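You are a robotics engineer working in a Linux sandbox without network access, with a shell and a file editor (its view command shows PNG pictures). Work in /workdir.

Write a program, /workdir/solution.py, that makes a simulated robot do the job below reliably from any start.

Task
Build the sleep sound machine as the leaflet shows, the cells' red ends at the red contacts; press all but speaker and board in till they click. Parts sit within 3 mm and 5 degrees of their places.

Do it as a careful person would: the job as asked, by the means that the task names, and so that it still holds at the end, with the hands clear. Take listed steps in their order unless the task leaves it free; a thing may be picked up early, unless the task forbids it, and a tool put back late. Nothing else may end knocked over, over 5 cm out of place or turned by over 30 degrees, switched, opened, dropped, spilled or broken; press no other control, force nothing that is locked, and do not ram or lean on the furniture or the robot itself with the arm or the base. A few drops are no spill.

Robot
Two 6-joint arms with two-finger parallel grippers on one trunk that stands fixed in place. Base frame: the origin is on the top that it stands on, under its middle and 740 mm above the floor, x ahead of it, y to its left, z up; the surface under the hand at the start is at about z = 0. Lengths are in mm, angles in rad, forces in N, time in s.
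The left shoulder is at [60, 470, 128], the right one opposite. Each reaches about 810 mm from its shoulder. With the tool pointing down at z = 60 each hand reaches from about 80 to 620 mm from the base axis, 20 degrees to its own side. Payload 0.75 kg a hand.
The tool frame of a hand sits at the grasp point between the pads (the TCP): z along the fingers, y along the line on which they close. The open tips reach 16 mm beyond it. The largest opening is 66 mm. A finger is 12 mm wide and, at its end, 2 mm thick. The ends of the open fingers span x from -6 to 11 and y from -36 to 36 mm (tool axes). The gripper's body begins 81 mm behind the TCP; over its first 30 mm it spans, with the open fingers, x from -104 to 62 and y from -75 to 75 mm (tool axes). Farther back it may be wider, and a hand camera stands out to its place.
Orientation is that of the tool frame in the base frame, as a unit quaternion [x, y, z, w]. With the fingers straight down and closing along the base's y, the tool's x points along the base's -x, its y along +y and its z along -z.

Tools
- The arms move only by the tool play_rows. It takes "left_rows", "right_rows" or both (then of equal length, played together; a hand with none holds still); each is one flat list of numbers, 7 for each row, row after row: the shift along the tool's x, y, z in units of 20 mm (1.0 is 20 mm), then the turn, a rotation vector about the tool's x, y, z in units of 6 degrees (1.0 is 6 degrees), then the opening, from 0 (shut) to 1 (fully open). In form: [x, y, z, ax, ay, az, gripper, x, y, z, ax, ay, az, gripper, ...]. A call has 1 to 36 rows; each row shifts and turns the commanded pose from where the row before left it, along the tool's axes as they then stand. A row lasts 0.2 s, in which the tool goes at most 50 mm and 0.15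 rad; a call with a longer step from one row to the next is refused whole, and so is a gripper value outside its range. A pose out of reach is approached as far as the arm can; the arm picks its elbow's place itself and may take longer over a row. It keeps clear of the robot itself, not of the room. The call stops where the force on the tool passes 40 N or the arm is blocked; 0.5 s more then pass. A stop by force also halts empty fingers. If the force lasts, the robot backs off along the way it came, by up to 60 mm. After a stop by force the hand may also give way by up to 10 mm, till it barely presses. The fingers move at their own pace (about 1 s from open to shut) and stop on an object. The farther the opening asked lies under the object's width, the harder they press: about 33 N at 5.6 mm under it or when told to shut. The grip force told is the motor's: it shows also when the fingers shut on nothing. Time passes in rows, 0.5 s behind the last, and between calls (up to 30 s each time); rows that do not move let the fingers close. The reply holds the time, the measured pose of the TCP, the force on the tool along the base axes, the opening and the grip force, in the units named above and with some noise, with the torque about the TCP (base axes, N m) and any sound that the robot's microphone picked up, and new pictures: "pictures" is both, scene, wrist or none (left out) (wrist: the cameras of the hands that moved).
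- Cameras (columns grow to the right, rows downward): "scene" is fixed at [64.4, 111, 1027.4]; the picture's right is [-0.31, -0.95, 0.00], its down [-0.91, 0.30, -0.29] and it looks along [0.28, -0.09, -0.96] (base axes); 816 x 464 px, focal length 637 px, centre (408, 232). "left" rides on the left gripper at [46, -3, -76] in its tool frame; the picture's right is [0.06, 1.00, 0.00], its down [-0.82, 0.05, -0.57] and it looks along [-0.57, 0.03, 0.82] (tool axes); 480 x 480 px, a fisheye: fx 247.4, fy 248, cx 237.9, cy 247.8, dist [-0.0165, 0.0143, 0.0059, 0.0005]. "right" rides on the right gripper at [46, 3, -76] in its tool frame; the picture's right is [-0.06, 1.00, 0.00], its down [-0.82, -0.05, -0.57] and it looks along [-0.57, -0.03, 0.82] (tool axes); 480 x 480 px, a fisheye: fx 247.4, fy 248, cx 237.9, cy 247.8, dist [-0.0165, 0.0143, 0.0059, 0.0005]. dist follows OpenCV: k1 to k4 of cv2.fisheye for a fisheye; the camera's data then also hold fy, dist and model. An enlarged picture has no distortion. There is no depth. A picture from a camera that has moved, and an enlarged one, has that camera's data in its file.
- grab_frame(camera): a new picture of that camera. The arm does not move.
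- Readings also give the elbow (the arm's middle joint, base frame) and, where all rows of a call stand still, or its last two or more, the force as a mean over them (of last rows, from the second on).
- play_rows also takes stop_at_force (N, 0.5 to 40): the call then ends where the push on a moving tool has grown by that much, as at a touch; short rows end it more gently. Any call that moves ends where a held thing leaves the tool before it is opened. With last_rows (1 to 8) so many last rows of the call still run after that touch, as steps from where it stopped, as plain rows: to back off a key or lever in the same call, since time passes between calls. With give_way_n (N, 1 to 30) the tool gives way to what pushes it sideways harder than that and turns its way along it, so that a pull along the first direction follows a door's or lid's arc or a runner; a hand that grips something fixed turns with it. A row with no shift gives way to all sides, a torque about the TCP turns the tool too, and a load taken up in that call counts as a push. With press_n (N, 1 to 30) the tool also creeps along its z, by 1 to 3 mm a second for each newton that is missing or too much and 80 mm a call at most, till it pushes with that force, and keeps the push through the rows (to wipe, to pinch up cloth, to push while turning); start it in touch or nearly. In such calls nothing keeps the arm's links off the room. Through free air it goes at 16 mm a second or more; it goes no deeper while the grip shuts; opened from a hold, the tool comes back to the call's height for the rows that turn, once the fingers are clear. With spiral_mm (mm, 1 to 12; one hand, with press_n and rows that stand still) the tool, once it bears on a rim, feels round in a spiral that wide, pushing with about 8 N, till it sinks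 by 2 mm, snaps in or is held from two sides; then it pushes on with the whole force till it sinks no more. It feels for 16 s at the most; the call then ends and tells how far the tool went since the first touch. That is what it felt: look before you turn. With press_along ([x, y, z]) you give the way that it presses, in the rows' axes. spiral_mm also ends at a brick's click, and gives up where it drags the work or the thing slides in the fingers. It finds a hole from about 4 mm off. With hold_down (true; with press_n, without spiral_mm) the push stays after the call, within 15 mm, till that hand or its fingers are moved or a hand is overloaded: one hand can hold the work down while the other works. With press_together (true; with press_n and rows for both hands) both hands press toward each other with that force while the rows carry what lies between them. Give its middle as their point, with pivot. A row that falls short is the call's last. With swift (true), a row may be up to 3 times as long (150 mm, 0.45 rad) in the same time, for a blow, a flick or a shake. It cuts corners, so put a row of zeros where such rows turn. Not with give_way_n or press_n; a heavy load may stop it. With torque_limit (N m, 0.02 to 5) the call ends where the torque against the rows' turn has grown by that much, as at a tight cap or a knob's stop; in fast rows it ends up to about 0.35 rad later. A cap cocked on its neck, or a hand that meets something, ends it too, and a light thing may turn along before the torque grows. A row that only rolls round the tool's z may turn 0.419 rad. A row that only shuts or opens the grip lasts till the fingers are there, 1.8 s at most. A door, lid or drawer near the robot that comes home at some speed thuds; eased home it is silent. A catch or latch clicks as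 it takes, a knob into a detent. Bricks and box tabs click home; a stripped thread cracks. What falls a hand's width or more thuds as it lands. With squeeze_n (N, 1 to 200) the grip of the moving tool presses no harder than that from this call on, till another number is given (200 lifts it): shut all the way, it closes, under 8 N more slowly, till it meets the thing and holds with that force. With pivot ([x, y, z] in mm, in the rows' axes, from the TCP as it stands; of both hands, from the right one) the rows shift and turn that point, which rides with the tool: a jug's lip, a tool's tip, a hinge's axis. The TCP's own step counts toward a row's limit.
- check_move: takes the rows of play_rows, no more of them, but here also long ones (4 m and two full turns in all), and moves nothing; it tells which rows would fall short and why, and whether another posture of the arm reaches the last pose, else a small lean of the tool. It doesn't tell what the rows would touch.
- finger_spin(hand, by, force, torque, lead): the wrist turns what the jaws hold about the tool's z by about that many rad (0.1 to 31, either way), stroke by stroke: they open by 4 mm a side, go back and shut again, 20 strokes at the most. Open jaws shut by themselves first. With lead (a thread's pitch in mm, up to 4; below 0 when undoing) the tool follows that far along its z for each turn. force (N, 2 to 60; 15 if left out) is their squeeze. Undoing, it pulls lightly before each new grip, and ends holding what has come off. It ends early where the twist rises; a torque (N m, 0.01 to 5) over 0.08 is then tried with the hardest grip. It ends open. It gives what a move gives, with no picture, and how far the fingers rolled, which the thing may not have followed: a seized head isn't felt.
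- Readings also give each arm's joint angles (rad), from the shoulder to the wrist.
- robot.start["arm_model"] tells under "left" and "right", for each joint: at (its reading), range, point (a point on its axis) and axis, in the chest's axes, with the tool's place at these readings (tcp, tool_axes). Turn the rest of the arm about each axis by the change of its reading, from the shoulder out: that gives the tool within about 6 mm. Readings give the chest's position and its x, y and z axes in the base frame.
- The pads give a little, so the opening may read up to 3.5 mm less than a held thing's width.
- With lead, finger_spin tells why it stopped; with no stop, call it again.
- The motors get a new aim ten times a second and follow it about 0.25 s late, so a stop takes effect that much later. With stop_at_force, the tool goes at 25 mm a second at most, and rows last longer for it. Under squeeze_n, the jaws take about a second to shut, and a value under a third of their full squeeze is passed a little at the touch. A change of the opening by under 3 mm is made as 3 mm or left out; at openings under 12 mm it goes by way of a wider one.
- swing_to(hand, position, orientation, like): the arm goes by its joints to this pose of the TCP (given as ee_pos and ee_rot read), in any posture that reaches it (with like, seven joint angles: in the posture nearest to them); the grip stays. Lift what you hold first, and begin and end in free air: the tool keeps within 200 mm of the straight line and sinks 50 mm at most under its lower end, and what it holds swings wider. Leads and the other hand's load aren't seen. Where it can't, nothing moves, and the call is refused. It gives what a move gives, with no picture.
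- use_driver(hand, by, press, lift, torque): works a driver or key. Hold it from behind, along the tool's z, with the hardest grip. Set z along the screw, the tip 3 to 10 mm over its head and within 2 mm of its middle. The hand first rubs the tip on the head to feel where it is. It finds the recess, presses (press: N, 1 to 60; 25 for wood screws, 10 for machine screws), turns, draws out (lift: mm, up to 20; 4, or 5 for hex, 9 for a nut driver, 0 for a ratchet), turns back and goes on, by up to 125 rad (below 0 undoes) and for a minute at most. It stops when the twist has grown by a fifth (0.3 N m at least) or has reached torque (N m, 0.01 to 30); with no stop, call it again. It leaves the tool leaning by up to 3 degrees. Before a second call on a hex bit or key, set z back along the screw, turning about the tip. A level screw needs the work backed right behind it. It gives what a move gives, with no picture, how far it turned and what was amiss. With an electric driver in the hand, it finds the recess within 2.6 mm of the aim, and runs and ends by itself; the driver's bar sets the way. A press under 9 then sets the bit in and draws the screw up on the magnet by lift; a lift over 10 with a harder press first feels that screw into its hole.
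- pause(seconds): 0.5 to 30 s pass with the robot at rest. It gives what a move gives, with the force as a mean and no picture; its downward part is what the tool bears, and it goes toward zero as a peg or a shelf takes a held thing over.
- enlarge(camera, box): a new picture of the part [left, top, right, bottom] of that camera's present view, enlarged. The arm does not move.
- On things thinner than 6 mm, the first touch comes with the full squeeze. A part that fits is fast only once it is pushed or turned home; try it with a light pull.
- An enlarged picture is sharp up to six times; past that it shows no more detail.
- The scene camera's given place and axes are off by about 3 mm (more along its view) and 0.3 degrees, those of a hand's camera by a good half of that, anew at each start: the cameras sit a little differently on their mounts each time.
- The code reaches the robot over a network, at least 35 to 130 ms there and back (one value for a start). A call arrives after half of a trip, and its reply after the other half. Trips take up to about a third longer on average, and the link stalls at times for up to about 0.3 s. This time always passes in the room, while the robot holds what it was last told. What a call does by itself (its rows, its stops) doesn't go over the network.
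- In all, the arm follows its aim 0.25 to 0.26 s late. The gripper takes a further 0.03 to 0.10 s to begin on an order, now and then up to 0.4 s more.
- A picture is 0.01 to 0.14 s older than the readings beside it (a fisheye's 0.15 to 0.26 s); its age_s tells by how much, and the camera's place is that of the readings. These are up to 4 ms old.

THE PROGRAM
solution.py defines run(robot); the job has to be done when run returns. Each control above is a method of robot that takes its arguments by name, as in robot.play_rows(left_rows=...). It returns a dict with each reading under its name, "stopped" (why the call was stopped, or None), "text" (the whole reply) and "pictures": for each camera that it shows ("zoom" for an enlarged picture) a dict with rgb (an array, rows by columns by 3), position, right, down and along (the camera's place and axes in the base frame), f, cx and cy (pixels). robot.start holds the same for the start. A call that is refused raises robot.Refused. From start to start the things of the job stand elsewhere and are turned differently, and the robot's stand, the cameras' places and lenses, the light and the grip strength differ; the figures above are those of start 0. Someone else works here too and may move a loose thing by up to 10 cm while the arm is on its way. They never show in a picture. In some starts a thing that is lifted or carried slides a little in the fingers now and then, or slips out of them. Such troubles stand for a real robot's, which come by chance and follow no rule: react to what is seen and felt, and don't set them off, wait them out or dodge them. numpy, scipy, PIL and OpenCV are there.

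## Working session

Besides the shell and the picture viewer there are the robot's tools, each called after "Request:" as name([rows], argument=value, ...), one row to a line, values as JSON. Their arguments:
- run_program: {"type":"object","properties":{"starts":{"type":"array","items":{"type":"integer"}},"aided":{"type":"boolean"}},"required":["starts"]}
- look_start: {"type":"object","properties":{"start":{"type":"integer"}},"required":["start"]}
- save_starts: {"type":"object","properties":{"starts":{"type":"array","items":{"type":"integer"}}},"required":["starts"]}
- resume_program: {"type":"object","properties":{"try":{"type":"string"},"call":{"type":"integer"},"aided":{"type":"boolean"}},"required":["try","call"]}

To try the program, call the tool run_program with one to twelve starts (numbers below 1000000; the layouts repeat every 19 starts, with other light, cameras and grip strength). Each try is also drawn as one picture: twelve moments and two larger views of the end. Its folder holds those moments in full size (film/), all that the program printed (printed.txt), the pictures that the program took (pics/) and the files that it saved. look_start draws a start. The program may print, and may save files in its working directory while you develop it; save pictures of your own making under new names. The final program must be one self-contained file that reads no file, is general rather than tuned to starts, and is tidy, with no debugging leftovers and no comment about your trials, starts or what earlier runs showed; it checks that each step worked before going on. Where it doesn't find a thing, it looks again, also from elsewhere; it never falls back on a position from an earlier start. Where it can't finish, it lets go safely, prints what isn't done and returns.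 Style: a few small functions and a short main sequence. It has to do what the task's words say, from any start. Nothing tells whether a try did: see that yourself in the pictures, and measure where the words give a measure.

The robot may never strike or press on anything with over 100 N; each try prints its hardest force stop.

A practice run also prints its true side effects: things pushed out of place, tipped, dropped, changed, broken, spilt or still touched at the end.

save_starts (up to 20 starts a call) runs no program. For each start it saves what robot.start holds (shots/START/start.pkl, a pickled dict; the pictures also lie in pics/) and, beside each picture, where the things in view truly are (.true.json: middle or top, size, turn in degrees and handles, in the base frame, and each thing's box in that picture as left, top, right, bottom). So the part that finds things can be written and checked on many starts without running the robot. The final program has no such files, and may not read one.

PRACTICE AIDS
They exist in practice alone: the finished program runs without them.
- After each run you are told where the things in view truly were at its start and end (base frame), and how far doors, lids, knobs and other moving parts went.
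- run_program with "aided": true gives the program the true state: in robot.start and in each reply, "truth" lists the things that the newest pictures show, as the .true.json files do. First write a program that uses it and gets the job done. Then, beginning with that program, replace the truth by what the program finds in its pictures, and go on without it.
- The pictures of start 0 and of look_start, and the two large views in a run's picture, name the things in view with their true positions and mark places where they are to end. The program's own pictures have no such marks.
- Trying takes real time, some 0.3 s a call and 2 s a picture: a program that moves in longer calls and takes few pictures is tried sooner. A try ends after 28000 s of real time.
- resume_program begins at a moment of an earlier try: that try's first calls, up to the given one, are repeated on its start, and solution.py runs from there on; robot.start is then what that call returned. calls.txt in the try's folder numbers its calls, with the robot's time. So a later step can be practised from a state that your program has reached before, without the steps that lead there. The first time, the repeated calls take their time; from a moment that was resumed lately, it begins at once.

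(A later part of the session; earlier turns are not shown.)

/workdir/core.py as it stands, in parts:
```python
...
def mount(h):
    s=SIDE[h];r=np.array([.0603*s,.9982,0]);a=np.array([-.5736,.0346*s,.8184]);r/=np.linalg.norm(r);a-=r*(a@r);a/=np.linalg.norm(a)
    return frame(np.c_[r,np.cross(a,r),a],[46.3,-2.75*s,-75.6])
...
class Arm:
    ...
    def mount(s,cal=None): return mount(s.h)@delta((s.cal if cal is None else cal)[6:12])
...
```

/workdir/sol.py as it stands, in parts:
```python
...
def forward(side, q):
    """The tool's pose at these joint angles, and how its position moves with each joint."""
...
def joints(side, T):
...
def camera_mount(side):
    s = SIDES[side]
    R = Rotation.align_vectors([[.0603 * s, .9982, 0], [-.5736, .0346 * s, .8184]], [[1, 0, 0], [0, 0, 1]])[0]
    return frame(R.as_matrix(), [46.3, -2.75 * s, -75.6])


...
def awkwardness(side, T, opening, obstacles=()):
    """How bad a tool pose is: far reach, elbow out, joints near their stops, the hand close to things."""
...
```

```bash
cd /workdir; cat job.py wrap.py harness.py
```

```text
from core import *
import core
LIE=frame(Ry(np.pi/2))
UP=np.array([0,0,1.])
class Part:
    def __init__(s,name,hand,shape,grips,seat,hovers,clicks=True,round=False,model=np.eye(4)):
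        s.__dict__.update({k:v for k,v in locals().items() if k!='s'});s.pose=None;s.done=False
# grips: contact point, tips' depth below it, closing yaw, width
def parts():
    cell=lambda y:Part('cell','left',CELL,[((0,0,0),3.5,0,14)],at(28,y,16.7),[15],model=LIE)
    knob=lambda x:Part('knob','right',KNOB,[((0,0,11),5,0,22)],at(x,-10,44),[13],round=True)
    return [cell(13),cell(-13),Part('speaker','left',SPEAKER,[((0,0,26),5,0,45)],at(-50,0,9.65),[14],False,True),
     Part('board','left',BOARD,[((-8,-10,4.5),2.5,y,11.8) for y in(0,90)],at(28,0,27.6),[11],False),
     Part('cover','right',COVER,[((0,0,26),10,0,58)],at(0,0,5.56),[38,16]),
     Part('grille','right',GRILLE,[((0,0,10.5),3,0,47)],at(-50,0,40.7),[9],round=True),
     Part('cartridge','right',CARTRIDGE,[((0,0,30),6,0,9.4),((0,0,30),6,90,26)],at(38,15,28),[18]),
     Part('button','right',BUTTON,[((0,0,9),4.5,0,14)],at(-7,0,44),[9],round=True),knob(20),knob(56)]
def turned(a): return frame(Rz(a*DEG))
def shifted(S,T): return S+np.r_[T[:2,3],0,0,0,T[2,3],T[2,3],0,0,0]
def assembly(P):
    done={p.name for p in P if p.done}
    if 'cover' not in done: return np.vstack([CHASSIS]+[shifted(p.shape,p.seat) for p in P if p.done and p.name!='cell'])
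    shafts=A(cyl(-7,0,2,43,50.2,METAL),*[cyl(x,-10,3,43,54,METAL) for x in(20,56)])
    return np.vstack([CHASSIS[:1],shafts]+[shifted(p.shape,p.seat) for p in P[4:] if p.done])
def plan(arm,part,seat,loose,built):
    best=(np.inf,)
    for c,depth,yaw,width in part.grips:
      for pitch in(0,-8,8,-16,16,-24,24,-32,32):
        for roll in((0,-8,8) if part.name=='cell' else(0,)):
          for flip in((0,) if part.round else(0,180)):
            touch=at(3.3,0,16-depth+5*abs(np.sin(pitch*DEG)))
            G=frame(down(yaw+flip,pitch)@Rx(roll*DEG),c)@inv(touch);cost=.35*abs(pitch)+.6*abs(roll);turns=[]
            if cost>best[0]: continue
            for T,g,rise,obstacles in((part.pose,min(66,width+14),30,loose),(seat,min(66,width+6),part.hovers[0]+14,built)):
                k,a=min((arm.cost(T@turned(a)@G,g,obstacles)+arm.cost(at(z=rise)@T@turned(a)@G,g)+.01*abs(ik(arm.h,T@turned(a)@G)[5]),a) for a in(range(0,360,15) if part.round else(0,)));cost+=k;turns.append(a)
            if cost<best[0]: best=(cost,G,touch,width,turns,(yaw+flip,pitch,roll))
    return best
def seek(arm,part,sig,T=None,**k):
    T=part.pose if T is None else T
    W,f=arm.look(part.shape,T@part.model,spread(inv(part.model),sig),name=part.name,**k);return level(part,W@inv(part.model),T),f
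def level(part,T,old):
    if part.round: z=T[:3,2];x=old[:3,0]-z*(old[:3,0]@z);x/=np.linalg.norm(x)
    elif part.name=='cell': x=T[:3,0];z=old[:3,2]-x*(old[:3,2]@x);z/=np.linalg.norm(z)
    else: return T
    return frame(np.c_[x,np.cross(z,x),z],T[:3,3])
def pick(arm,part,seat,loose,built):
    cost,G,touch,width,turns,info=plan(arm,part,seat,loose,built);print('PLAN',part.name,'%.1f'%cost,info,turns)
    part.pose=part.pose@turned(turns[0]);arm.g=66;arm.travel(part.pose@G@at(z=-60))
    tilt,dz=(.06,3) if part.name=='board' else (.004,.5)
    part.pose,f=seek(arm,part,[2,2,dz,tilt,tilt,.04],margin=20,search=20,yaws=(-4,0,4))
    arm.g=min(66,width+16);arm.move(part.pose@G@at(z=-32),5)
    part.pose,f=seek(arm,part,[1,1,dz/2,tilt/2,tilt/2,.02]);print('at',show(part.pose))
    T=part.pose@G;up=part.pose[:3,2];fix=arm.settle(at(*up*(24 if part.name=='cover' else 13))@T,up,.8,3);arm.descend(at(*fix)@T,up,25);print('grasp err',T[:3,3]-arm.pose()[:3,3])
    H=inv(arm.pose())@part.pose;H[1,3]=inv(G)[1,3];arm.grip(0);print('width',arm.width(),arm.r[arm.h+'_grip_force'])
    arm.move(at(*up*35)@arm.aim(),5)
    return in_hand(arm,part,H,touch),touch,width,turns[1]
def in_hand(arm,part,H,touch):
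    T,f=arm.look(part.shape,arm.pose()@H@part.model,spread(inv(H@part.model)@touch,[1.2,.5,1,.01,.03,.02]),name='held '+part.name)
    H2=level(part,inv(arm.pose())@T@inv(part.model),H);print('held',show(inv(touch)@H2@inv(H)@touch));return H2
def base_view(arm,T,S,B,held):
    free=arm.hidden(arm.lens,held)==0;P=app(B,corners(S));best=[]
    for x in(0,-35,-70):
        for y in(0,-40,40,-80,80):
            d=T[:3,:3]@[x,y,0];V=at(d[0],d[1])@T;u=pix(arm.lens,app(inv(V@arm.mount()),P));ok=np.linalg.norm(u-240,axis=1)<200;u=u[ok].astype(int)
            best.append((np.hypot(x,y)*.3+arm.cost(V,66)-100*min(.7,free[u[:,1],u[:,0]].sum()/len(P)),x,y,V))
    print('view',min(best)[:3]);return min(best)[3]
def look_base(arm,P,B,sig=1.5,hide=(),**k):
    cells=[(p.shape,B@p.seat@p.model) for p in P[:2] if p.done and not P[3].done]
    W,f=arm.look(assembly(P),B,[sig,sig,.4,.003,.003,.015*sig],name='base',hide=cells+list(hide),**k);return W
def place(arm,part,P,B,H,touch,width,turn):
    seat=part.seat@turned(turn);high=max(part.hovers[0]+18,45)
    arm.travel(base_view(arm,at(z=high)@B@seat@inv(H),assembly(P),B,[(part.shape,H@part.model)]))
    H=in_hand(arm,part,H,touch);B=look_base(arm,P,B,3,[(part.shape,arm.pose()@H@part.model)],margin=15,search=15,yaws=(-3,0,3));B=look_base(arm,P,B,1,[(part.shape,arm.pose()@H@part.model)])
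    T=B@seat@inv(H);arm.move(at(z=high)@T);fix=np.zeros(3);n=arm.clicks
    for z in part.hovers: fix=arm.settle(at(z=z)@T,UP,fix=fix)
    arm.descend(at(*fix)@at(z=-1)@T,UP,z+13);rel=lambda:show(inv(B@part.seat)@arm.pose()@H@inv(turned(turn)))
    print('down',rel(),arm.force())
    for F in(range(10,37,4) if part.clicks else(6,)):
        if arm.clicks>n or not arm.push(F): break
        print('push',F,rel(),arm.force())
    arm.push(2);print('rest',rel());arm.grip(width+6);arm.move(at(z=30)@arm.pose(),4);arm.g=66;part.done=True
    arm.travel(arm.viewpoint(B[:3,3]+[0,0,25],160,-60*SIDE[arm.h],0,15),80);B=look_base(arm,P,B,3,margin=12,search=10)
    W,f=seek(arm,part,[1.5,1.5,2,.03,.03,.03],B@part.seat);print('SEATED',part.name,show(inv(B@part.seat)@W),arm.clicks-n)
    return B
import sys; sys.path.insert(0,'/workdir')
import core,harness,pickle,os
from job import *
harness.tracer(core)
NAMES=dict(cell='lithium cell',speaker='small speaker',board='circuit board',cover='sound machine cover',grille='speaker grille',cartridge='sound cartridge',button='power button',knob='control knob')
def true_pose(t,name):
    if name=='cell': return truepose(t,t['centre'][2])
    if name=='board': return frame(Rz(t['yaw']*DEG),np.array(t['centre'])-[0,0,12.4])
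    return truepose(t)
def run(robot):
    robot=harness.Proxy(robot);tr=robot.truth
    if os.path.exists('/workdir/resume.pkl'):
        arms,P,B,first,robot.n=pickle.load(open('/workdir/resume.pkl','rb'))
        for a in arms.values(): a.robot=robot
        for p,q in zip(P,parts()): p.__dict__.update({k:v for k,v in q.__dict__.items() if k not in('pose','done')})
    else:
        arms={h:Arm(robot,h) for h in SIDE};P=parts();B={};first=0
        for i,p in enumerate(P): p.pose=true_pose(tr[NAMES[p.name]][int(i in(1,9))],p.name)
        park(arms['left']);B['right']=calibrate(arms['right'],truepose(tr['sound machine chassis'][0]));park(arms['right']);B['left']=calibrate(arms['left'],truepose(tr['sound machine chassis'][0]));B['d']=B['right']@inv(B['left'])
    for i,p in list(enumerate(P))[first:]:
        for a in arms.values(): a.robot=None
        pickle.dump((arms,P,B,i,robot.n),open('state%d.pkl'%i,'wb'));print('=====',i,p.name,'call',robot.n)
        for a in arms.values(): a.robot=robot
        arm=arms[p.hand]
        if i==4: park(arms['left']);B['right']=B['d']@B['left']
        b=B[p.hand];loose=[(q.shape,q.pose@q.model) for q in P[i+1:] if q.hand==p.hand]
        B[p.hand]=place(arm,p,P,b,*pick(arm,p,b@p.seat,loose,[(assembly(P),b)]))
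        print('TRUTH',[(t['centre'],t['yaw'],t['tilt'],t['foot_top_z']) for k in('sound machine chassis',NAMES[p.name]) for t in tr[k]])
    park(arm)
import sys,pickle,os,time
import numpy as np,cv2
class Proxy:
    def __init__(s,robot,n=0): s._r=robot;s.start=robot.start;s.Refused=robot.Refused;s.n=n;s.truth={};s.note(robot.start);sys.stdout=open('log.txt','w',buffering=1)
    def note(s,r):
        s.last=r
        for t in r.get('truth') or []:
            s.truth.setdefault(t['name'],[])
        for k in s.truth:
            L=[t for t in r.get('truth') or [] if t['name']==k]
            if len(L)>=len(s.truth[k]) and L: s.truth[k]=L
    def __getattr__(s,k):
        f=getattr(s._r,k)
        def g(**a):
            r=f(**a);s.n+=1;s.note(r)
            x=[l for l in r['text'].split('\n') if not l.startswith(('left_','right_','chest','time','stops so far','left joints','right joints')) and k=='play_rows']
            if x: print('   [%d]'%s.n,' | '.join(x)[:300])
            return r
        return g
LOOKS=[]
def tracer(mod):
    def trace(kind,**k):
        if kind=='look':
            f=k['f'];n=len(LOOKS);d=mod.show(mod.inv(k['X0'])@k['X']);print('  look',n,k['name'],'q %.2f n %d'%(f['q'],f['n']),d)
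            LOOKS.append(n);c={a:b for a,b in k['c'].items() if a not in('feat','noise')}
            pickle.dump(dict(c=c,h=k['arm'].h,read=f['read'],width=k['arm'].width(),cal=k['arm'].cal,q=f['q'],**{a:k[a] for a in('name','S','X','X0','prior','C','occ')}),open('look%03d.pkl'%n,'wb'))
        else: print('  ',kind,*k.values())
    mod.trace=trace
```

```bash
cd /workdir; cat solution.py; cat tl2.py tf.py show.py lay.py; cat kin.py
```

```text
import sys; sys.path.insert(0,'/workdir')
import core,harness,pickle,os
from job import *
from wrap import NAMES,true_pose
harness.tracer(core)
def run(robot):
    robot=harness.Proxy(robot);tr=robot.truth;out=[]
    arms={h:Arm(robot,h) for h in SIDE};P=parts()
    def snap(a,p,r,tag):
        c,C=a.zoom(np.array(p)+np.array([[x*r,y*r,0] for x in PM for y in PM]))
        out.append(dict(c=c,C=C,h=a.h,tag=tag,occ=a.hidden(c),truth=robot.last.get('truth'),cal=a.cal,p=p,read=tcp(a.r,a.h)));pickle.dump(out,open('views.pkl','wb'))
    park(arms['left'])
    for h in('right','left'):
        a=arms[h];s=SIDE[h]
        a.travel(a.viewpoint(np.array([295,25,0.]),320,-60*s,0,10),150);snap(a,(295,25,0),150,'chassis')
        calibrate(a,truepose(tr['sound machine chassis'][0]))
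        for p in([(290,-230,0),(130,-290,0)] if s<0 else[(290,270,0)]):
            a.travel(a.viewpoint(np.array(p,float),320,0,0,0),150);snap(a,p,150,'survey')
        for i,p in enumerate(P):
            if p.hand!=h or i==1: continue
            p.pose=true_pose(tr[NAMES[p.name]][int(i in(1,9))],p.name)
            cost,G,touch,width,turns,info=plan(a,p,p.pose,[],[]);a.travel(p.pose@turned(turns[0])@G@at(z=-75),120);snap(a,p.pose[:3,3],max(55,np.ptp(corners(p.shape),axis=0).max()*.7),p.name)
            if p.name=='cartridge':
                for side in PM: a.travel(a.viewpoint(p.pose[:3,3]+[0,0,20],170,0,side*25,0),100);snap(a,p.pose[:3,3]+[0,0,20],30,'side')
        park(a)
import sys,time,numpy as np,cv2,sol
from tf import views
from sol import *
np.set_printoptions(suppress=True,precision=2,linewidth=200)
P={p.name:p for p in parts_in_order()};P['chassis']=machine([]);R={n:[] for n in P};M=[]
sol.note=lambda k,*a:M.append(a) if k=='match' else None
t0=time.time()
for v in views():
    c=v['c'];pic=Picture(cv2.GaussianBlur(c['rgb'].astype('f4'),(0,0),.6),c['f'],(c['cx'],c['cy']),v['C']);pic.hidden=v['occ']
    for n in sys.argv[1:]:
        p=P[n]
        if (n=='chassis')!=(v['tag']=='chassis') or (n!='chassis' and p.side!=v['h']) or v['tag'] not in('chassis','survey',n): continue
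        half=150 if v['tag']!=n or n=='chassis' else 50;M.clear()
        out=locate(pic,v['white'],p,np.array(v['p']),half,lambda p:p[0]<470,.07*(n=='chassis'));used=set()
        for T in v['true'][n]:
            d=[apart(T,W) for W in out];hit=d and min(d)<(35 if n=='chassis' else 12);per=p.period or 1e-9
            if hit: W=out[np.argmin(d)];used.add(np.argmin(d));m=[m for m in M if m[3] is W][0];R[n].append([m[1]+m[2],W[2,3]-T[2,3],abs(((yaw_of(W)-yaw_of(T))/DEG+per/2)%per-per/2)])
            elif pic.shows(pic.pixels(T@p.axes,corners(p.shape))).mean()>.8 and np.abs(T[:2,3]-v['p'][:2]).max()<half-5: print('MISS',n,v['st'],v['j'],v['tag'],[(round(float(m[1]),2),round(float(m[2]),2),round(apart(m[3],T))) for m in M])
        for i,W in enumerate(out):
            if i not in used: print('FALSE',n,v['st'],v['j'],i,[(round(float(m[1]),2),round(float(m[2]),2)) for m in M if m[3] is W],W[:2,3])
for n in sys.argv[1:]: r=np.array(R[n]);print(n,len(r),'sum',np.percentile(r[:,0],[0,10,50]),'dz',np.percentile(r[:,1],[0,50,100]),'yaw',np.percentile(r[:,2],[50,100]))
print(time.time()-t0)
import pickle,glob,sys,time,re
from find import *
from job import LIE
from wrap import NAMES,true_pose
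from lay import layout,get
COVER2=COVER.copy();COVER2[:2,7]=CREAM
GRILLE2=GRILLE.copy();GRILLE2[:,7]=BLUE
I=np.eye(4)
K=dict(chassis=(CHASSIS,I,[DARK],0,range(0,180,10)),cell=(CELL,LIE,[PURPLE,RED],11,range(0,360,10)),speaker=(SPEAKER,I,[DARK],4,[0]),board=(BOARD,I,[GREEN],14,range(0,360,10)),cover=(COVER2,I,[CREAM],4,range(0,360,10)),grille=(GRILLE2,I,[BLUE],4,[0]),cartridge=(CARTRIDGE,I,[TEAL],5,range(0,180,10)),button=(BUTTON,I,[ORANGE],4,[0]),knob=(KNOB,I,[DARK],3,[0]))
def views():
  for d in sorted(glob.glob('runs/018*')):
    st=int(d.split('start')[1]);L=layout(st%19);cal=[l for l in open(d+'/log.txt') if l.startswith('cal')];V=pickle.load(open(d+'/views.pkl','rb'))
    for h,l,k in(('right',cal[2],7),('left',cal[5],15)):
        x,y=map(float,re.findall(r'\[(.*?)\]',l)[3].split());yaw=float(l.split(']')[4].split()[0]);B=flat(x,y,yaw*DEG);t=get(L,'chassis')[0]['centre'];sh=np.array([60,470*SIDE[h],0.])
        W=at(*sh)@flat(0,0,np.arctan2(y-sh[1],x-60)-np.arctan2(t[1]-sh[1],t[0]-60))@at(*-sh)
        lk=pickle.load(open(d+'/look%03d.pkl'%k,'rb'));u=pix(lk['c'],app(lk['X'],np.c_[rim(CHASSIS[0])+6*AROUND,np.zeros(180)]));white=np.median(chroma(grab(feat(lk['c']),u)),0)
        for j,v in enumerate(V):
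            if v['h']==h: v.update(st=st,j=j,white=white,true={n:[W@true_pose(t,n) for t in get(L,n if n!='cover' else 'machine cover') if 'tray' not in t['name'] and (n!='speaker' or 'small' in t['name'])] for n in K});yield v
if __name__=='__main__':
  R={n:[] for n in K};Fa={n:[] for n in K};t0=time.time()
  for v in views():
    for n,(S,M,col,z,yaws) in K.items():
        if (n=='chassis')!=(v['tag']=='chassis') or (n!='chassis' and (n in('cell','speaker','board'))!=(v['h']=='left')) or v['tag'] not in('chassis','survey',n): continue
        out=spot(v['c'],v['C'],v['occ'],v['white'],S,M,col,z,yaws,np.array(v['p']),150 if v['tag']!=n or n=='chassis' else 50,allowed=lambda p:p[0]<470);used=set()
        for T in v['true'][n]:
            u=pix(v['c'],app(inv(v['C']),app(T@M,corners(S))));vis=((u>0)&(u<479)).all(1);vis[vis]&=v['occ'][u[vis,1].astype(int),u[vis,0].astype(int)]==0
            d=[np.hypot(*(o[2]-T)[:2,3]) for o in out];hit=d and min(d)<(35 if n=='chassis' else 15)
            if hit: used.add(np.argmin(d))
            if vis.mean()>.8 and np.abs(T[:2,3]-v['p'][:2]).max()<(45 if v['tag']==n!='chassis' else 145):
                if hit: o=out[np.argmin(d)];per=360 if n=='cell' else 180;R[n].append([o[0],min(d),abs((o[1]-yaw_of(T)/DEG+per/2)%per-per/2)*(len(yaws)>1)])
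                if not hit or o[0]<.5: print('MISS' if not hit else 'weak',n,v['st'],v['j'],v['tag'],np.round(d),[round(float(o[0]),2) for o in out])
        Fa[n]+=[round(float(o[0]),2) for i,o in enumerate(out) if i not in used]
  for n in K: r=np.array(R[n]);print(n,len(r),'score',np.percentile(r[:,0],[0,10,50]),'dist',np.percentile(r[:,1],[50,90,100]),'yaw',np.percentile(r[:,2],[50,100]),'false',sorted(Fa[n])[::-1][:6])
  print(time.time()-t0)
import sys,pickle,numpy as np,cv2
from PIL import Image
def bright(a,g=0.6):
    a=a.astype(float);m=np.percentile(a,99.5)
    return np.clip(255*(a/m)**g,0,255).astype('uint8')
def sheet(ims,cols,out,scale=1):
    h=max(i.shape[0] for i in ims);w=max(i.shape[1] for i in ims)
    n=-(-len(ims)//cols);S=np.zeros((n*h,cols*w,3),'uint8')
    for k,i in enumerate(ims): S[k//cols*h:k//cols*h+i.shape[0],k%cols*w:k%cols*w+i.shape[1]]=i
    if scale!=1: S=cv2.resize(S,None,fx=scale,fy=scale,interpolation=cv2.INTER_AREA if scale<1 else cv2.INTER_CUBIC)
    Image.fromarray(S).save(out)
def plot(series,w=400,h=300,title=''):
    im=np.full((h,w,3),255,'uint8');X=np.concatenate([s[0] for s in series]);Y=np.concatenate([s[1] for s in series])
    x0,x1,y0,y1=X.min(),X.max()+1e-9,Y.min(),Y.max()+1e-9
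    for k,(x,y) in enumerate(series):
        p=np.c_[10+(np.array(x)-x0)/(x1-x0)*(w-20),h-10-(np.array(y)-y0)/(y1-y0)*(h-20)].astype(np.int32);c=[(220,0,0),(0,0,220),(0,150,0),(200,120,0),(150,0,150),(0,150,150)][k%6]
        cv2.polylines(im,[p],False,c,1,cv2.LINE_AA);[cv2.circle(im,tuple(int(v) for v in u),2,c,-1) for u in p]
    cv2.putText(im,'%s x %.1f..%.1f y %.1f..%.1f'%(title,x0,x1,y0,y1),(5,12),0,.4,(0,0,0));return im
import json,glob
from core import *
def layout(i):
    T={}
    for f in glob.glob(f'shots/{i}/pics/*.true.json'):
        d=json.load(open(f));d=d if isinstance(d,list) else d.get('things',d.get('truth'))
        for t in d: T[t['name'],tuple(t['centre'])]=t
    return [T[k] for k in sorted(T)]
def get(L,n): return [t for t in L if n in t['name']]
if __name__=='__main__':
  for i in range(19):
    L=layout(i);C=truepose(get(L,'chassis')[0]);lf=get(L,'leaf')[0];F=truepose(lf)
    d=lambda h,P:np.linalg.norm(app(C,P)[:,:2]-[60,470*SIDE[h]],axis=1).round()
    b=get(L,'board')[0];ks=[k['centre'] for k in get(L,'knob')]
    print(i,C[:2,3],'%4d'%np.degrees(yaw_of(C)),'L',d('left',[[28,13,0],[28,-13,0],[-50,0,0],[20,-10,0]]),'R',d('right',[[0,0,0],[-50,0,0],[38,15,0],[56,-10,0]]),'leaf',lf['centre'][:2],lf['yaw'],'gap',(-app(inv(F),app(C,corners(CHASSIS,0)))[:,1].max()-96).round(),'board',b['centre'][:2],b['tilt'],'knob r',[round(np.hypot(k[0]-60,k[1]+470)) for k in ks])
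import numpy as np
from scipy.spatial.transform import Rotation as Rot
def rot(v): return Rot.from_rotvec(v).as_matrix()
def rvec(R): return Rot.from_matrix(R).as_rotvec()
def Rx(a): c,s=np.cos(a),np.sin(a); return np.array([[1,0,0],[0,c,-s],[0,s,c]])
def Ry(a): c,s=np.cos(a),np.sin(a); return np.array([[c,0,s],[0,1,0],[-s,0,c]])
def Rz(a): c,s=np.cos(a),np.sin(a); return np.array([[c,-s,0],[s,c,0],[0,0,1]])
def frame(R=np.eye(3),p=(0,0,0)):
    T=np.eye(4);T[:3,:3]=R;T[:3,3]=p;return T
SIDE={'left':1,'right':-1}
def fk(h,q,L=(59.55,300,300,199.65),full=False):
    s=SIDE[h];p=np.array([60,470.*s,128])
    R=Rz(-s*q[0]);ax=[np.array([0,0,-s*1.])];pt=[p]
    ax.append(R[:,1]);pt.append(p);R=R@Ry(q[1]);p=p+R@[L[0],0,L[1]]
    ax.append(R[:,1]);pt.append(p);R=R@Ry(q[2]);p=p+R@[0,0,L[2]]
    ax.append(-s*R[:,2]);pt.append(p);R=R@Rz(-s*q[3])
    ax.append(R[:,1]);pt.append(p);R=R@Ry(q[4])
    ax.append(-s*R[:,2]);pt.append(p);R=R@Rz(-s*q[5])
    T=frame(R,p+R[:,2]*L[3])
    return (T,np.array(ax),np.array(pt)) if full else T
def joints(r,h): return np.array(r[h+'_joint angles'])[[0,1,3,4,5,6]]
def tcp(r,h): return frame(Rot.from_quat(r[h+'_ee_rot']).as_matrix(),r[h+'_ee_pos'])
def ik(h,T,L=(59.55,300,300,199.65)):
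    s=SIDE[h];w=T[:3,3]-L[3]*T[:3,2]-[60,470*s,128]
    q0=-s*np.arctan2(w[1],w[0]);r=np.hypot(w[0],w[1]);d=np.linalg.norm(w);a=np.hypot(L[0],L[1])
    up=np.arctan2(r,w[2])-np.arccos(np.clip((a*a+d*d-L[2]**2)/(2*a*d),-1,1))
    fore=np.arctan2(r-a*np.sin(up),w[2]-a*np.cos(up));q1=up-np.arctan2(L[0],L[1])
    M=(Rz(-s*q0)@Ry(fore)).T@T[:3,:3]
    return np.array([q0,q1,fore-q1,-s*np.arctan2(M[1,2],M[0,2]),np.arccos(np.clip(M[2,2],-1,1)),-s*np.arctan2(M[2,1],-M[2,0])])
def inv(T): return frame(T[:3,:3].T,-T[:3,:3].T@T[:3,3])
def down(yaw,pitch=0): return Rz(np.radians(yaw))@np.diag([-1.,1,-1])@Ry(np.radians(pitch))
```

View /workdir/start0/pics/000_scene.png

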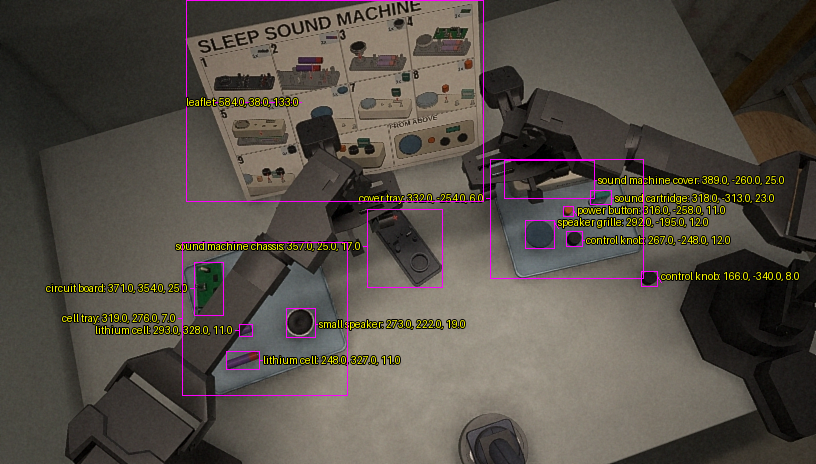

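```bash
cd /workdir; df -h . | tail -1; du -sh runs; ls runs | tail -12; ls runs/014*/ ; ls runs/014*/pics | head; head -c 1500 runs/014*/log.txt; cat src/*.py > sol.py; python3 - <<'E'
import sol,kin,core,numpy as np,time
r=np.random.default_rng(0)
for h in('left','right'):
    for k in range(3):
        q=np.array([.9,.3,1.2,0,1.6,.9])+r.normal(0,.3,6);T,J=sol.forward(h,q);T2,ax,pt=kin.fk(h,q,full=True)
        print(abs(T-T2).max(),abs(J-np.cross(ax,T2[:3,3]-pt)).max(),abs(sol.joints(h,T)-q).max())
    print(abs(sol.camera_mount(h)-core.mount(h)).max())
t=time.time()
for i in range(1000): sol.awkwardness('left',T,30)
print(time.time()-t)
t=time.time()
for i in range(1000): sol.awkwardness('left',T,30,[(sol.CHASSIS,np.eye(4))])
print(time.time()-t)
E
```

```text
/dev/vda        252G  3.0G   79G   4% /
958M	runs
015_start3
016_start14
017_start14
017_start3
018_start19
018_start24
018_start25
018_start28
018_start29
018_start30
018_start32
018_start36
calls.txt
film
film.png
log.txt
look000.pkl
look001.pkl
look002.pkl
look003.pkl
look004.pkl
look005.pkl
look006.pkl
look007.pkl
look008.pkl
look009.pkl
look010.pkl
look011.pkl
look012.pkl
look013.pkl
look014.pkl
look015.pkl
look016.pkl
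look017.pkl
look018.pkl
look019.pkl
look020.pkl
look021.pkl
look022.pkl
look023.pkl
look024.pkl
look025.pkl
look026.pkl
look027.pkl
look028.pkl
look029.pkl
look030.pkl
look031.pkl
look032.pkl
look033.pkl
look034.pkl
look035.pkl
look036.pkl
look037.pkl
look038.pkl
look039.pkl
look040.pkl
look041.pkl
look042.pkl
look043.pkl
look044.pkl
look045.pkl
look046.pkl
look047.pkl
look048.pkl
look049.pkl
look050.pkl
look051.pkl
look052.pkl
look053.pkl
look054.pkl
look055.pkl
look056.pkl
look057.pkl
look058.pkl
look059.pkl
look060.pkl
look061.pkl
look062.pkl
look063.pkl
look064.pkl
look065.pkl
look066.pkl
look067.pkl
look068.pkl
look069.pkl
look070.pkl
look071.pkl
look072.pkl
look073.pkl
look074.pkl
look075.pkl
look076.pkl
look077.pkl
look078.pkl
look079.pkl
look080.pkl
look081.pkl
look082.pkl
look083.pkl
look084.pkl
look085.pkl
look086.pkl
look087.pkl
look088.pkl
look089.pkl
look090.pkl
look091.pkl
look092.pkl
look093.pkl
look094.pkl
look095.pkl
pics
printed.txt
solution.py
state0.pkl
state1.pkl
state2.pkl
state3.pkl
state4.pkl
state5.pkl
state6.pkl
state7.pkl
state8.pkl
state9.pkl
000_left.json
000_left.png
000_right.json
000_right.png
000_scene.json
000_scene.png
004_zoom.json
004_zoom.png
007_zoom.json
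007_zoom.png
  look 0 cal q 0.85 n 1238 [ 1.53  3.58  1.51  1.1  -1.01 -1.21]
  look 1 cal q 0.88 n 1144 [-2.82 -0.35  2.06  0.84  1.32  0.46]
  look 2 cal q 0.90 n 1088 [ 0.03  0.15 -0.11  0.22 -0.14 -0.03]
  look 3 cal q 0.79 n 1062 [-0.26  0.31  0.06  0.08  0.21  0.12]
  look 4 cal q 0.90 n 1108 [-0.58 -0.48  0.27 -0.03 -0.09  0.07]
  look 5 cal q 0.72 n 1168 [ 0.37 -0.05 -0.18 -0.05 -0.04  0.  ]
  look 6 cal q 0.66 n 1040 [ 0.04  0.2   0.61  0.47 -0.34  0.16]
  look 7 cal q 0.93 n 1060 [-0.09  0.08 -0.19 -0.08 -0.06  0.01]
cal [ 0.04 -0.01  2.37  0.05 -3.02] [ 0.04 -0.67  1.9 ] [0.01 0.15 0.08] [326.12  22.61] -89.5 rms [0.94 0.44 0.49 0.47 0.6  0.36 1.61 0.4 ]
cal [ 0.05 -0.02  2.36  0.05 -3.03] [ 0.03 -0.68  1.89] [0.01 0.16 0.08] [326.15  22.64] -89.5 rms [0.97 0.45 0.5  0.5  0.65 0.37 1.32 0.4 ]
cal [ 0.06 -0.03  2.36  0.06 -3.02] [ 0.01 -0.62  1.84] [0.01 0.16 0.09] [326.15  22.62] -89.5 rms [0.93 0.44 0.45 0.49 0.64 0.37 0.76 0.4 ]
  look 8 cal q 0.88 n 1211 [ 6.77  5.68 -0.21  1.89 -0.05  3.67]
  look 9 cal q 0.82 n 1183 [ 3.71 -0.56  2.5   1.34 -2.09 -0.66]
  look 10 cal q 0.96 n 1062 [-0.03  0.72  0.23  0.25  0.13  0.06]
  look 11 cal q 0.81 n 1078 [ 0.19 -0.46 -0.55  0.14 -0.03  0.02]
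  look 12 cal q 0.92 n 1098 [0.56 0.4  0.29 0.11 0.23 0.06]
  look 13 cal q 0.77 n 1208 [-0.05 -0.01  0.24  0.35  0.15  0.02]
  look 14 cal q 0.81 n 995 [0.21 0.04 0.38 0.3  0.09 0.09]
  look 15 cal q 0.92 n 1085 [ 0.13 -0.02 -0.21  0.14 -0.   -0.01]
cal [-0.31  0.13  2.71  1.75 -4.43] [ 0.24 -0.0 0.0 4.440892098500626e-16
0.0 0.0 1.7763568394002505e-15
0.0 0.0 6.661338147750939e-16
2.5133497355805945e-05
0.0 0.0 3.3306690738754696e-16
0.0 0.0 3.3306690738754696e-16
0.0 0.0 6.661338147750939e-16
2.5133497355805945e-05
0.17840099334716797
0.4226527214050293
```

```bash
cd /workdir; grep -n -v "look " runs/014*/log.txt | sed -n 1,140p | cut -c1-220
```

```text
9:cal [ 0.04 -0.01  2.37  0.05 -3.02] [ 0.04 -0.67  1.9 ] [0.01 0.15 0.08] [326.12  22.61] -89.5 rms [0.94 0.44 0.49 0.47 0.6  0.36 1.61 0.4 ]
10:cal [ 0.05 -0.02  2.36  0.05 -3.03] [ 0.03 -0.68  1.89] [0.01 0.16 0.08] [326.15  22.64] -89.5 rms [0.97 0.45 0.5  0.5  0.65 0.37 1.32 0.4 ]
11:cal [ 0.06 -0.03  2.36  0.06 -3.02] [ 0.01 -0.62  1.84] [0.01 0.16 0.09] [326.15  22.62] -89.5 rms [0.93 0.44 0.45 0.49 0.64 0.37 0.76 0.4 ]
20:cal [-0.31  0.13  2.71  1.75 -4.43] [ 0.24 -0.34 -0.09] [-0.09 -0.14 -0.08] [319.77  10.85] -91.2 rms [0.65 0.41 0.52 0.78 0.58 0.87 0.94 0.46]
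21:cal [-0.31  0.13  2.71  1.76 -4.43] [ 0.24 -0.35 -0.09] [-0.1  -0.14 -0.08] [319.78  10.84] -91.2 rms [0.67 0.39 0.54 0.8  0.6  0.88 0.95 0.48]
22:cal [-0.31  0.13  2.71  1.76 -4.43] [ 0.24 -0.35 -0.09] [-0.1  -0.14 -0.08] [319.77  10.85] -91.2 rms [0.65 0.38 0.53 0.79 0.6  0.84 0.92 0.46]
23:===== 0 cell call 34
24:PLAN cell 10.2 (180, 24, 0) [0, 0]
27:at [246.59 335.6   11.69   0.04   0.04 -83.28]
28:   settle [-0.64  2.57 -3.28]
29:   settle [-0.29  0.08  0.64]
30:grasp err [0.45 1.27 0.73]
31:width 12.8 33.6
33:held [ 0.39  0.23 -0.74  0.19  2.88 -0.4 ]
34:view (np.float64(-56.6474358974359), -35, 0)
36:held [-0.44 -0.05  1.27 -0.38  2.13  0.92]
39:   settle [-1.98  0.   -6.03]
40:   settle [2.43 0.05 2.62]
41:   settle [1.05 0.2  1.4 ]
42:   settle [0.36 0.01 0.59]
43:down [ 1.72  0.87  4.48  0.18 -0.39 -0.11] [-0.5  1.8  7.9]
44:push 10 [ 1.61  0.64  4.29  0.1  -0.32 -0.13] [ 2.3 -3.2  6.5]
45:push 14 [ 0.79 -0.54  1.8  -0.17 -0.07 -0.09] [ 2.8 -3.9  8.2]
46:   [57] heard: snap
47:push 18 [ 0.29 -0.87  0.71 -0.25  0.   -0.1 ] [ 6.  -9.  10.6]
48:rest [-0.57 -1.44  0.09 -0.46  0.32  0.03]
51:SEATED cell [ 0.39  0.09 -0.22 -0.01 -1.05 -0.67] 1
52:TRUTH [([332.0, 17.0, 17.0], -90.0, 0, [0.0, 34.0]), ([345.0, -11.0, 17.0], -90.0, 2, [10.0, 25.0]), ([299.0, 347.0, 11.0], 97.0, 0, [4.0, 18.0])]
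53:===== 1 cell call 63
54:PLAN cell 0.2 (180, 0, 0) [0, 0]
57:at [290.86 341.18  11.29   0.7   -0.62  96.84]
58:   settle [ 0.    1.65 -3.73]
59:   settle [-0.17  0.96 -0.07]
60:   settle [ 0.04  0.39 -0.77]
61:grasp err [ 0.3  -0.09 -0.41]
62:width 12.8 33.2
64:held [ 0.64  0.13 -2.04 -0.01  2.13 -0.2 ]
65:view (np.float64(-58.0), 0, 40)
67:held [ 0.49 -0.13  2.27 -0.02 -1.38 -0.32]
70:   settle [-0.77  2.21 -6.62]
71:   settle [ 0.96 -0.3   5.55]
72:   settle [ 0.7  -2.26  2.09]
73:   settle [-1.27  1.25 -4.75]
74:down [ 0.33  0.38  2.88 -0.01 -0.53 -0.01] [ 0.1 -2.4  5.3]
75:push 10 [ 0.23  0.29  2.57 -0.01 -0.53 -0.  ] [-0.6  1.7  7.1]
76:   [86] heard: snap
77:push 14 [-0.07 -0.1   0.57 -0.01 -0.52 -0.07] [ 3.6 -5.5 10.2]
78:rest [-0.52 -0.38  0.59 -0.19 -0.21 -0.16]
81:SEATED cell [-0.92 -0.55  1.77  0.    1.08 -0.5 ] 1
82:TRUTH [([331.0, 19.0, 17.0], -90.0, 0, [0.0, 34.0]), ([344.0, -9.0, 17.0], -90.0, 2, [10.0, 25.0]), ([318.0, -9.0, 17.0], -91.0, 1, [10.0, 24.0])]
83:===== 2 speaker call 92
84:PLAN speaker 0.0 (0, 0, 0) [45, 30]
87:at [279.5  234.52   4.6    0.03  -0.14 -38.  ]
88:   settle [-1.28  0.16 -4.55]
89:   settle [-0.43  0.29 -0.95]
90:grasp err [0.46 0.98 0.53]
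91:width 43.5 32.8
93:held [-1.2   0.32 -1.21 -0.24  0.09  0.  ]
94:view (np.float64(-44.014201024545365), -70, 0)
96:held [-0.   -0.08  0.07 -0.27  0.02  0.  ]
99:   settle [ 0.38 -0.33 -6.92]
100:   settle [-0.47  0.77 -0.43]
101:   settle [ 0.01 -0.54  1.56]
102:   settle [ 0.31 -0.93  1.84]
103:down [ 0.05  0.53  1.15  0.23 -0.16  0.35] [ 0.2 -0.8  1.6]
104:push 6 [-0.57 -0.24  0.17  0.13 -0.1   0.72] [ 0.7 -1.5  1.5]
105:rest [-2.29 -1.09  0.04 -0.18  0.32  0.85]
108:SEATED speaker [-0.09 -0.33  0.54 -0.27  0.21 -0.  ] 0
109:TRUTH [([331.0, 20.0, 17.0], -90.0, 0, [0.0, 34.0]), ([330.0, 70.0, 25.0], -104.0, 0, [10.0, 40.0])]
110:===== 3 board call 119
111:PLAN board 5.9 (0, 0, 0) [0, 0]
114:at [ 398.93  267.38    6.22   -1.46   -1.73 -169.52]
115:   settle [ 2.31 -2.05 -7.41]
116:   settle [-0.26  0.57  0.27]
117:grasp err [-0.08  0.31 -0.13]
118:width 0.0 25.7
120:held [ 1.54 -0.32  0.26  0.01  0.3  -1.4 ]
121:view (np.float64(-46.0), 0, -80)
123:held [ 0.07 -0.15  0.06 -0.08 -0.77 -0.27]
126:   settle [ 0.24 -1.03 -8.48]
127:   settle [-0.21 -0.14 -0.77]
128:down [ 0.67  0.73  0.58 -0.01 -0.29  0.53] [ 0.7 -0.7  3.6]
129:push 6 [-2.59 -0.77 -3.   -0.43  0.43  0.7 ] [-0.3  1.  -0.4]
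130:rest [-4.83 -1.62 -3.1  -0.53  1.01  1.02]
133:SEATED board [-2.95  1.86  1.73 -1.71  0.97  0.03] 0
134:TRUTH [([331.0, 20.0, 17.0], -90.0, 0, [0.0, 34.0]), ([369.0, 246.0, 18.0], -167.0, 0, [4.0, 32.0])]
135:===== 4 cover call 144
136:PLAN cover 2.9 (0, 8, 0) [0, 0]
139:at [ 376.88 -226.84    3.43    0.09   -0.07  -95.59]
140:   settle [-0.87 -0.75 -4.87]
141:   settle [-1.31 -1.18  0.25]
142:   settle [0.76 0.24 1.74]
143:grasp err [-0.8  -0.6  -1.82]
144:width 57.1 32.4
146:held [-0.22 -0.11 -0.63 -0.28  0.26 -0.1 ]
147:view (np.float64(-34.984562561796054), -70, -80)
149:held [-0.01 -0.    0.16  0.01 -0.06 -0.09]
152:   settle [-0.32 -1.49 -4.89]
153:   settle [-0.88  0.41  1.4 ]
154:   settle [0.02 1.41 3.09]
155:   settle [1.15 0.12 0.3 ]
156:   settle [ 0.22 -1.   -2.08]
157:   settle [ 0.11 -0.71 -1.19]
158:   settle [ 0.19 -0.2   1.51]
159:   settle [0.59 0.69 2.1 ]
160:down [-0.67  0.85  2.11  0.56  0.21 -0.07] [-0.1  1.2  2.4]
161:push 10 [-0.61  0.49  0.89  0.64  0.12 -0.08] [1.1 1.2 6.8]
162:push 14 [-0.53  0.42  0.35  0.88  0.02 -0.1 ] [ 4.8  7.3 13. ]
163:   [173] heard: snap
164:push 18 [-0.52  0.22  0.13  1.05  0.02  0.04] [ 6.3  8.1 16.9]
165:rest [-0.26  0.26  0.21  1.11 -0.07 -0.21]
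168:SEATED cover [-0.01  0.04 -0.05  0.1   0.    0.01] 1
169:TRUTH [([330.0, 21.0, 17.0], -90.0, 0, [0.0, 34.0]), ([330.0, 21.0, 27.0], -90.0, 1, [6.0, 49.0])]
170:===== 5 grille call 179
171:PLAN grille 6.7 (0, 16, 0) [150, 315]
174:at [ 279.59 -161.37    4.04    0.04   -0.06   53.  ]
175:   settle [ 0.3  -2.6  -4.54]
176:   settle [ 1.49 -0.78 -0.64]
177:   settle [-0.03  0.18 -0.54]
178:grasp err [-0.19  0.36 -1.94]
179:width 44.9 33.0
181:held [-0.16  0.01 -0.59 -0.64 -2.04 -0.15]
182:view (np.float64(-49.0), -70, 0)
184:held [-0.01  0.02 -0.34  0.24  1.95  0.04]
187:   settle [ 1.07 -0.97 -6.74]
188:   settle [ 1.3  -0.41  1.24]
189:   settle [ 0.7  -0.52 -0.06]
190:   settle [-0.39 -0.95 -1.26]
191:down [-0.85  1.2   2.13  0.84  0.24 -0.2 ] [0.9 1.6 5.6]
192:push 10 [-0.03  1.07  1.42  1.22 -0.3  -0.9 ] [-1.4 -6.3  6.4]
193:push 14 [ 0.17  1.07  1.35  1.68 -0.59 -1.18] [2.  2.  9.8]
194:push 18 [ 0.41  0.94  1.37  2.08 -1.04 -1.45] [ 1.3 -0.1 12.3]
195:push 22 [ 0.8   0.88  1.21  2.63 -1.31 -1.68] [ 4.4  8.3 17.7]
196:push 26 [ 1.3   0.72  0.95  2.99 -1.66 -1.85] [ 4.5  6.6 19. ]
197:push 30 [ 1.74  0.68  0.58  3.39 -2.11 -2.02] [ 5.2  8.6 21.3]
198:push 34 [ 2.62  0.16  0.24  3.58 -2.37 -2.43] [ 4.4  6.3 22.9]
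199:rest [ 2.86  0.56  1.34  4.24 -2.94 -2.99]
202:SEATED grille [ 0.1   0.05  0.28 -0.15 -0.6   0.  ] 0
203:TRUTH [([329.0, 19.0, 17.0], -90.0, 0, [0.0, 34.0]), ([329.0, 69.0, 50.0], 75.0, 0, [43.0, 58.0])]
204:===== 6 cartridge call 214
```

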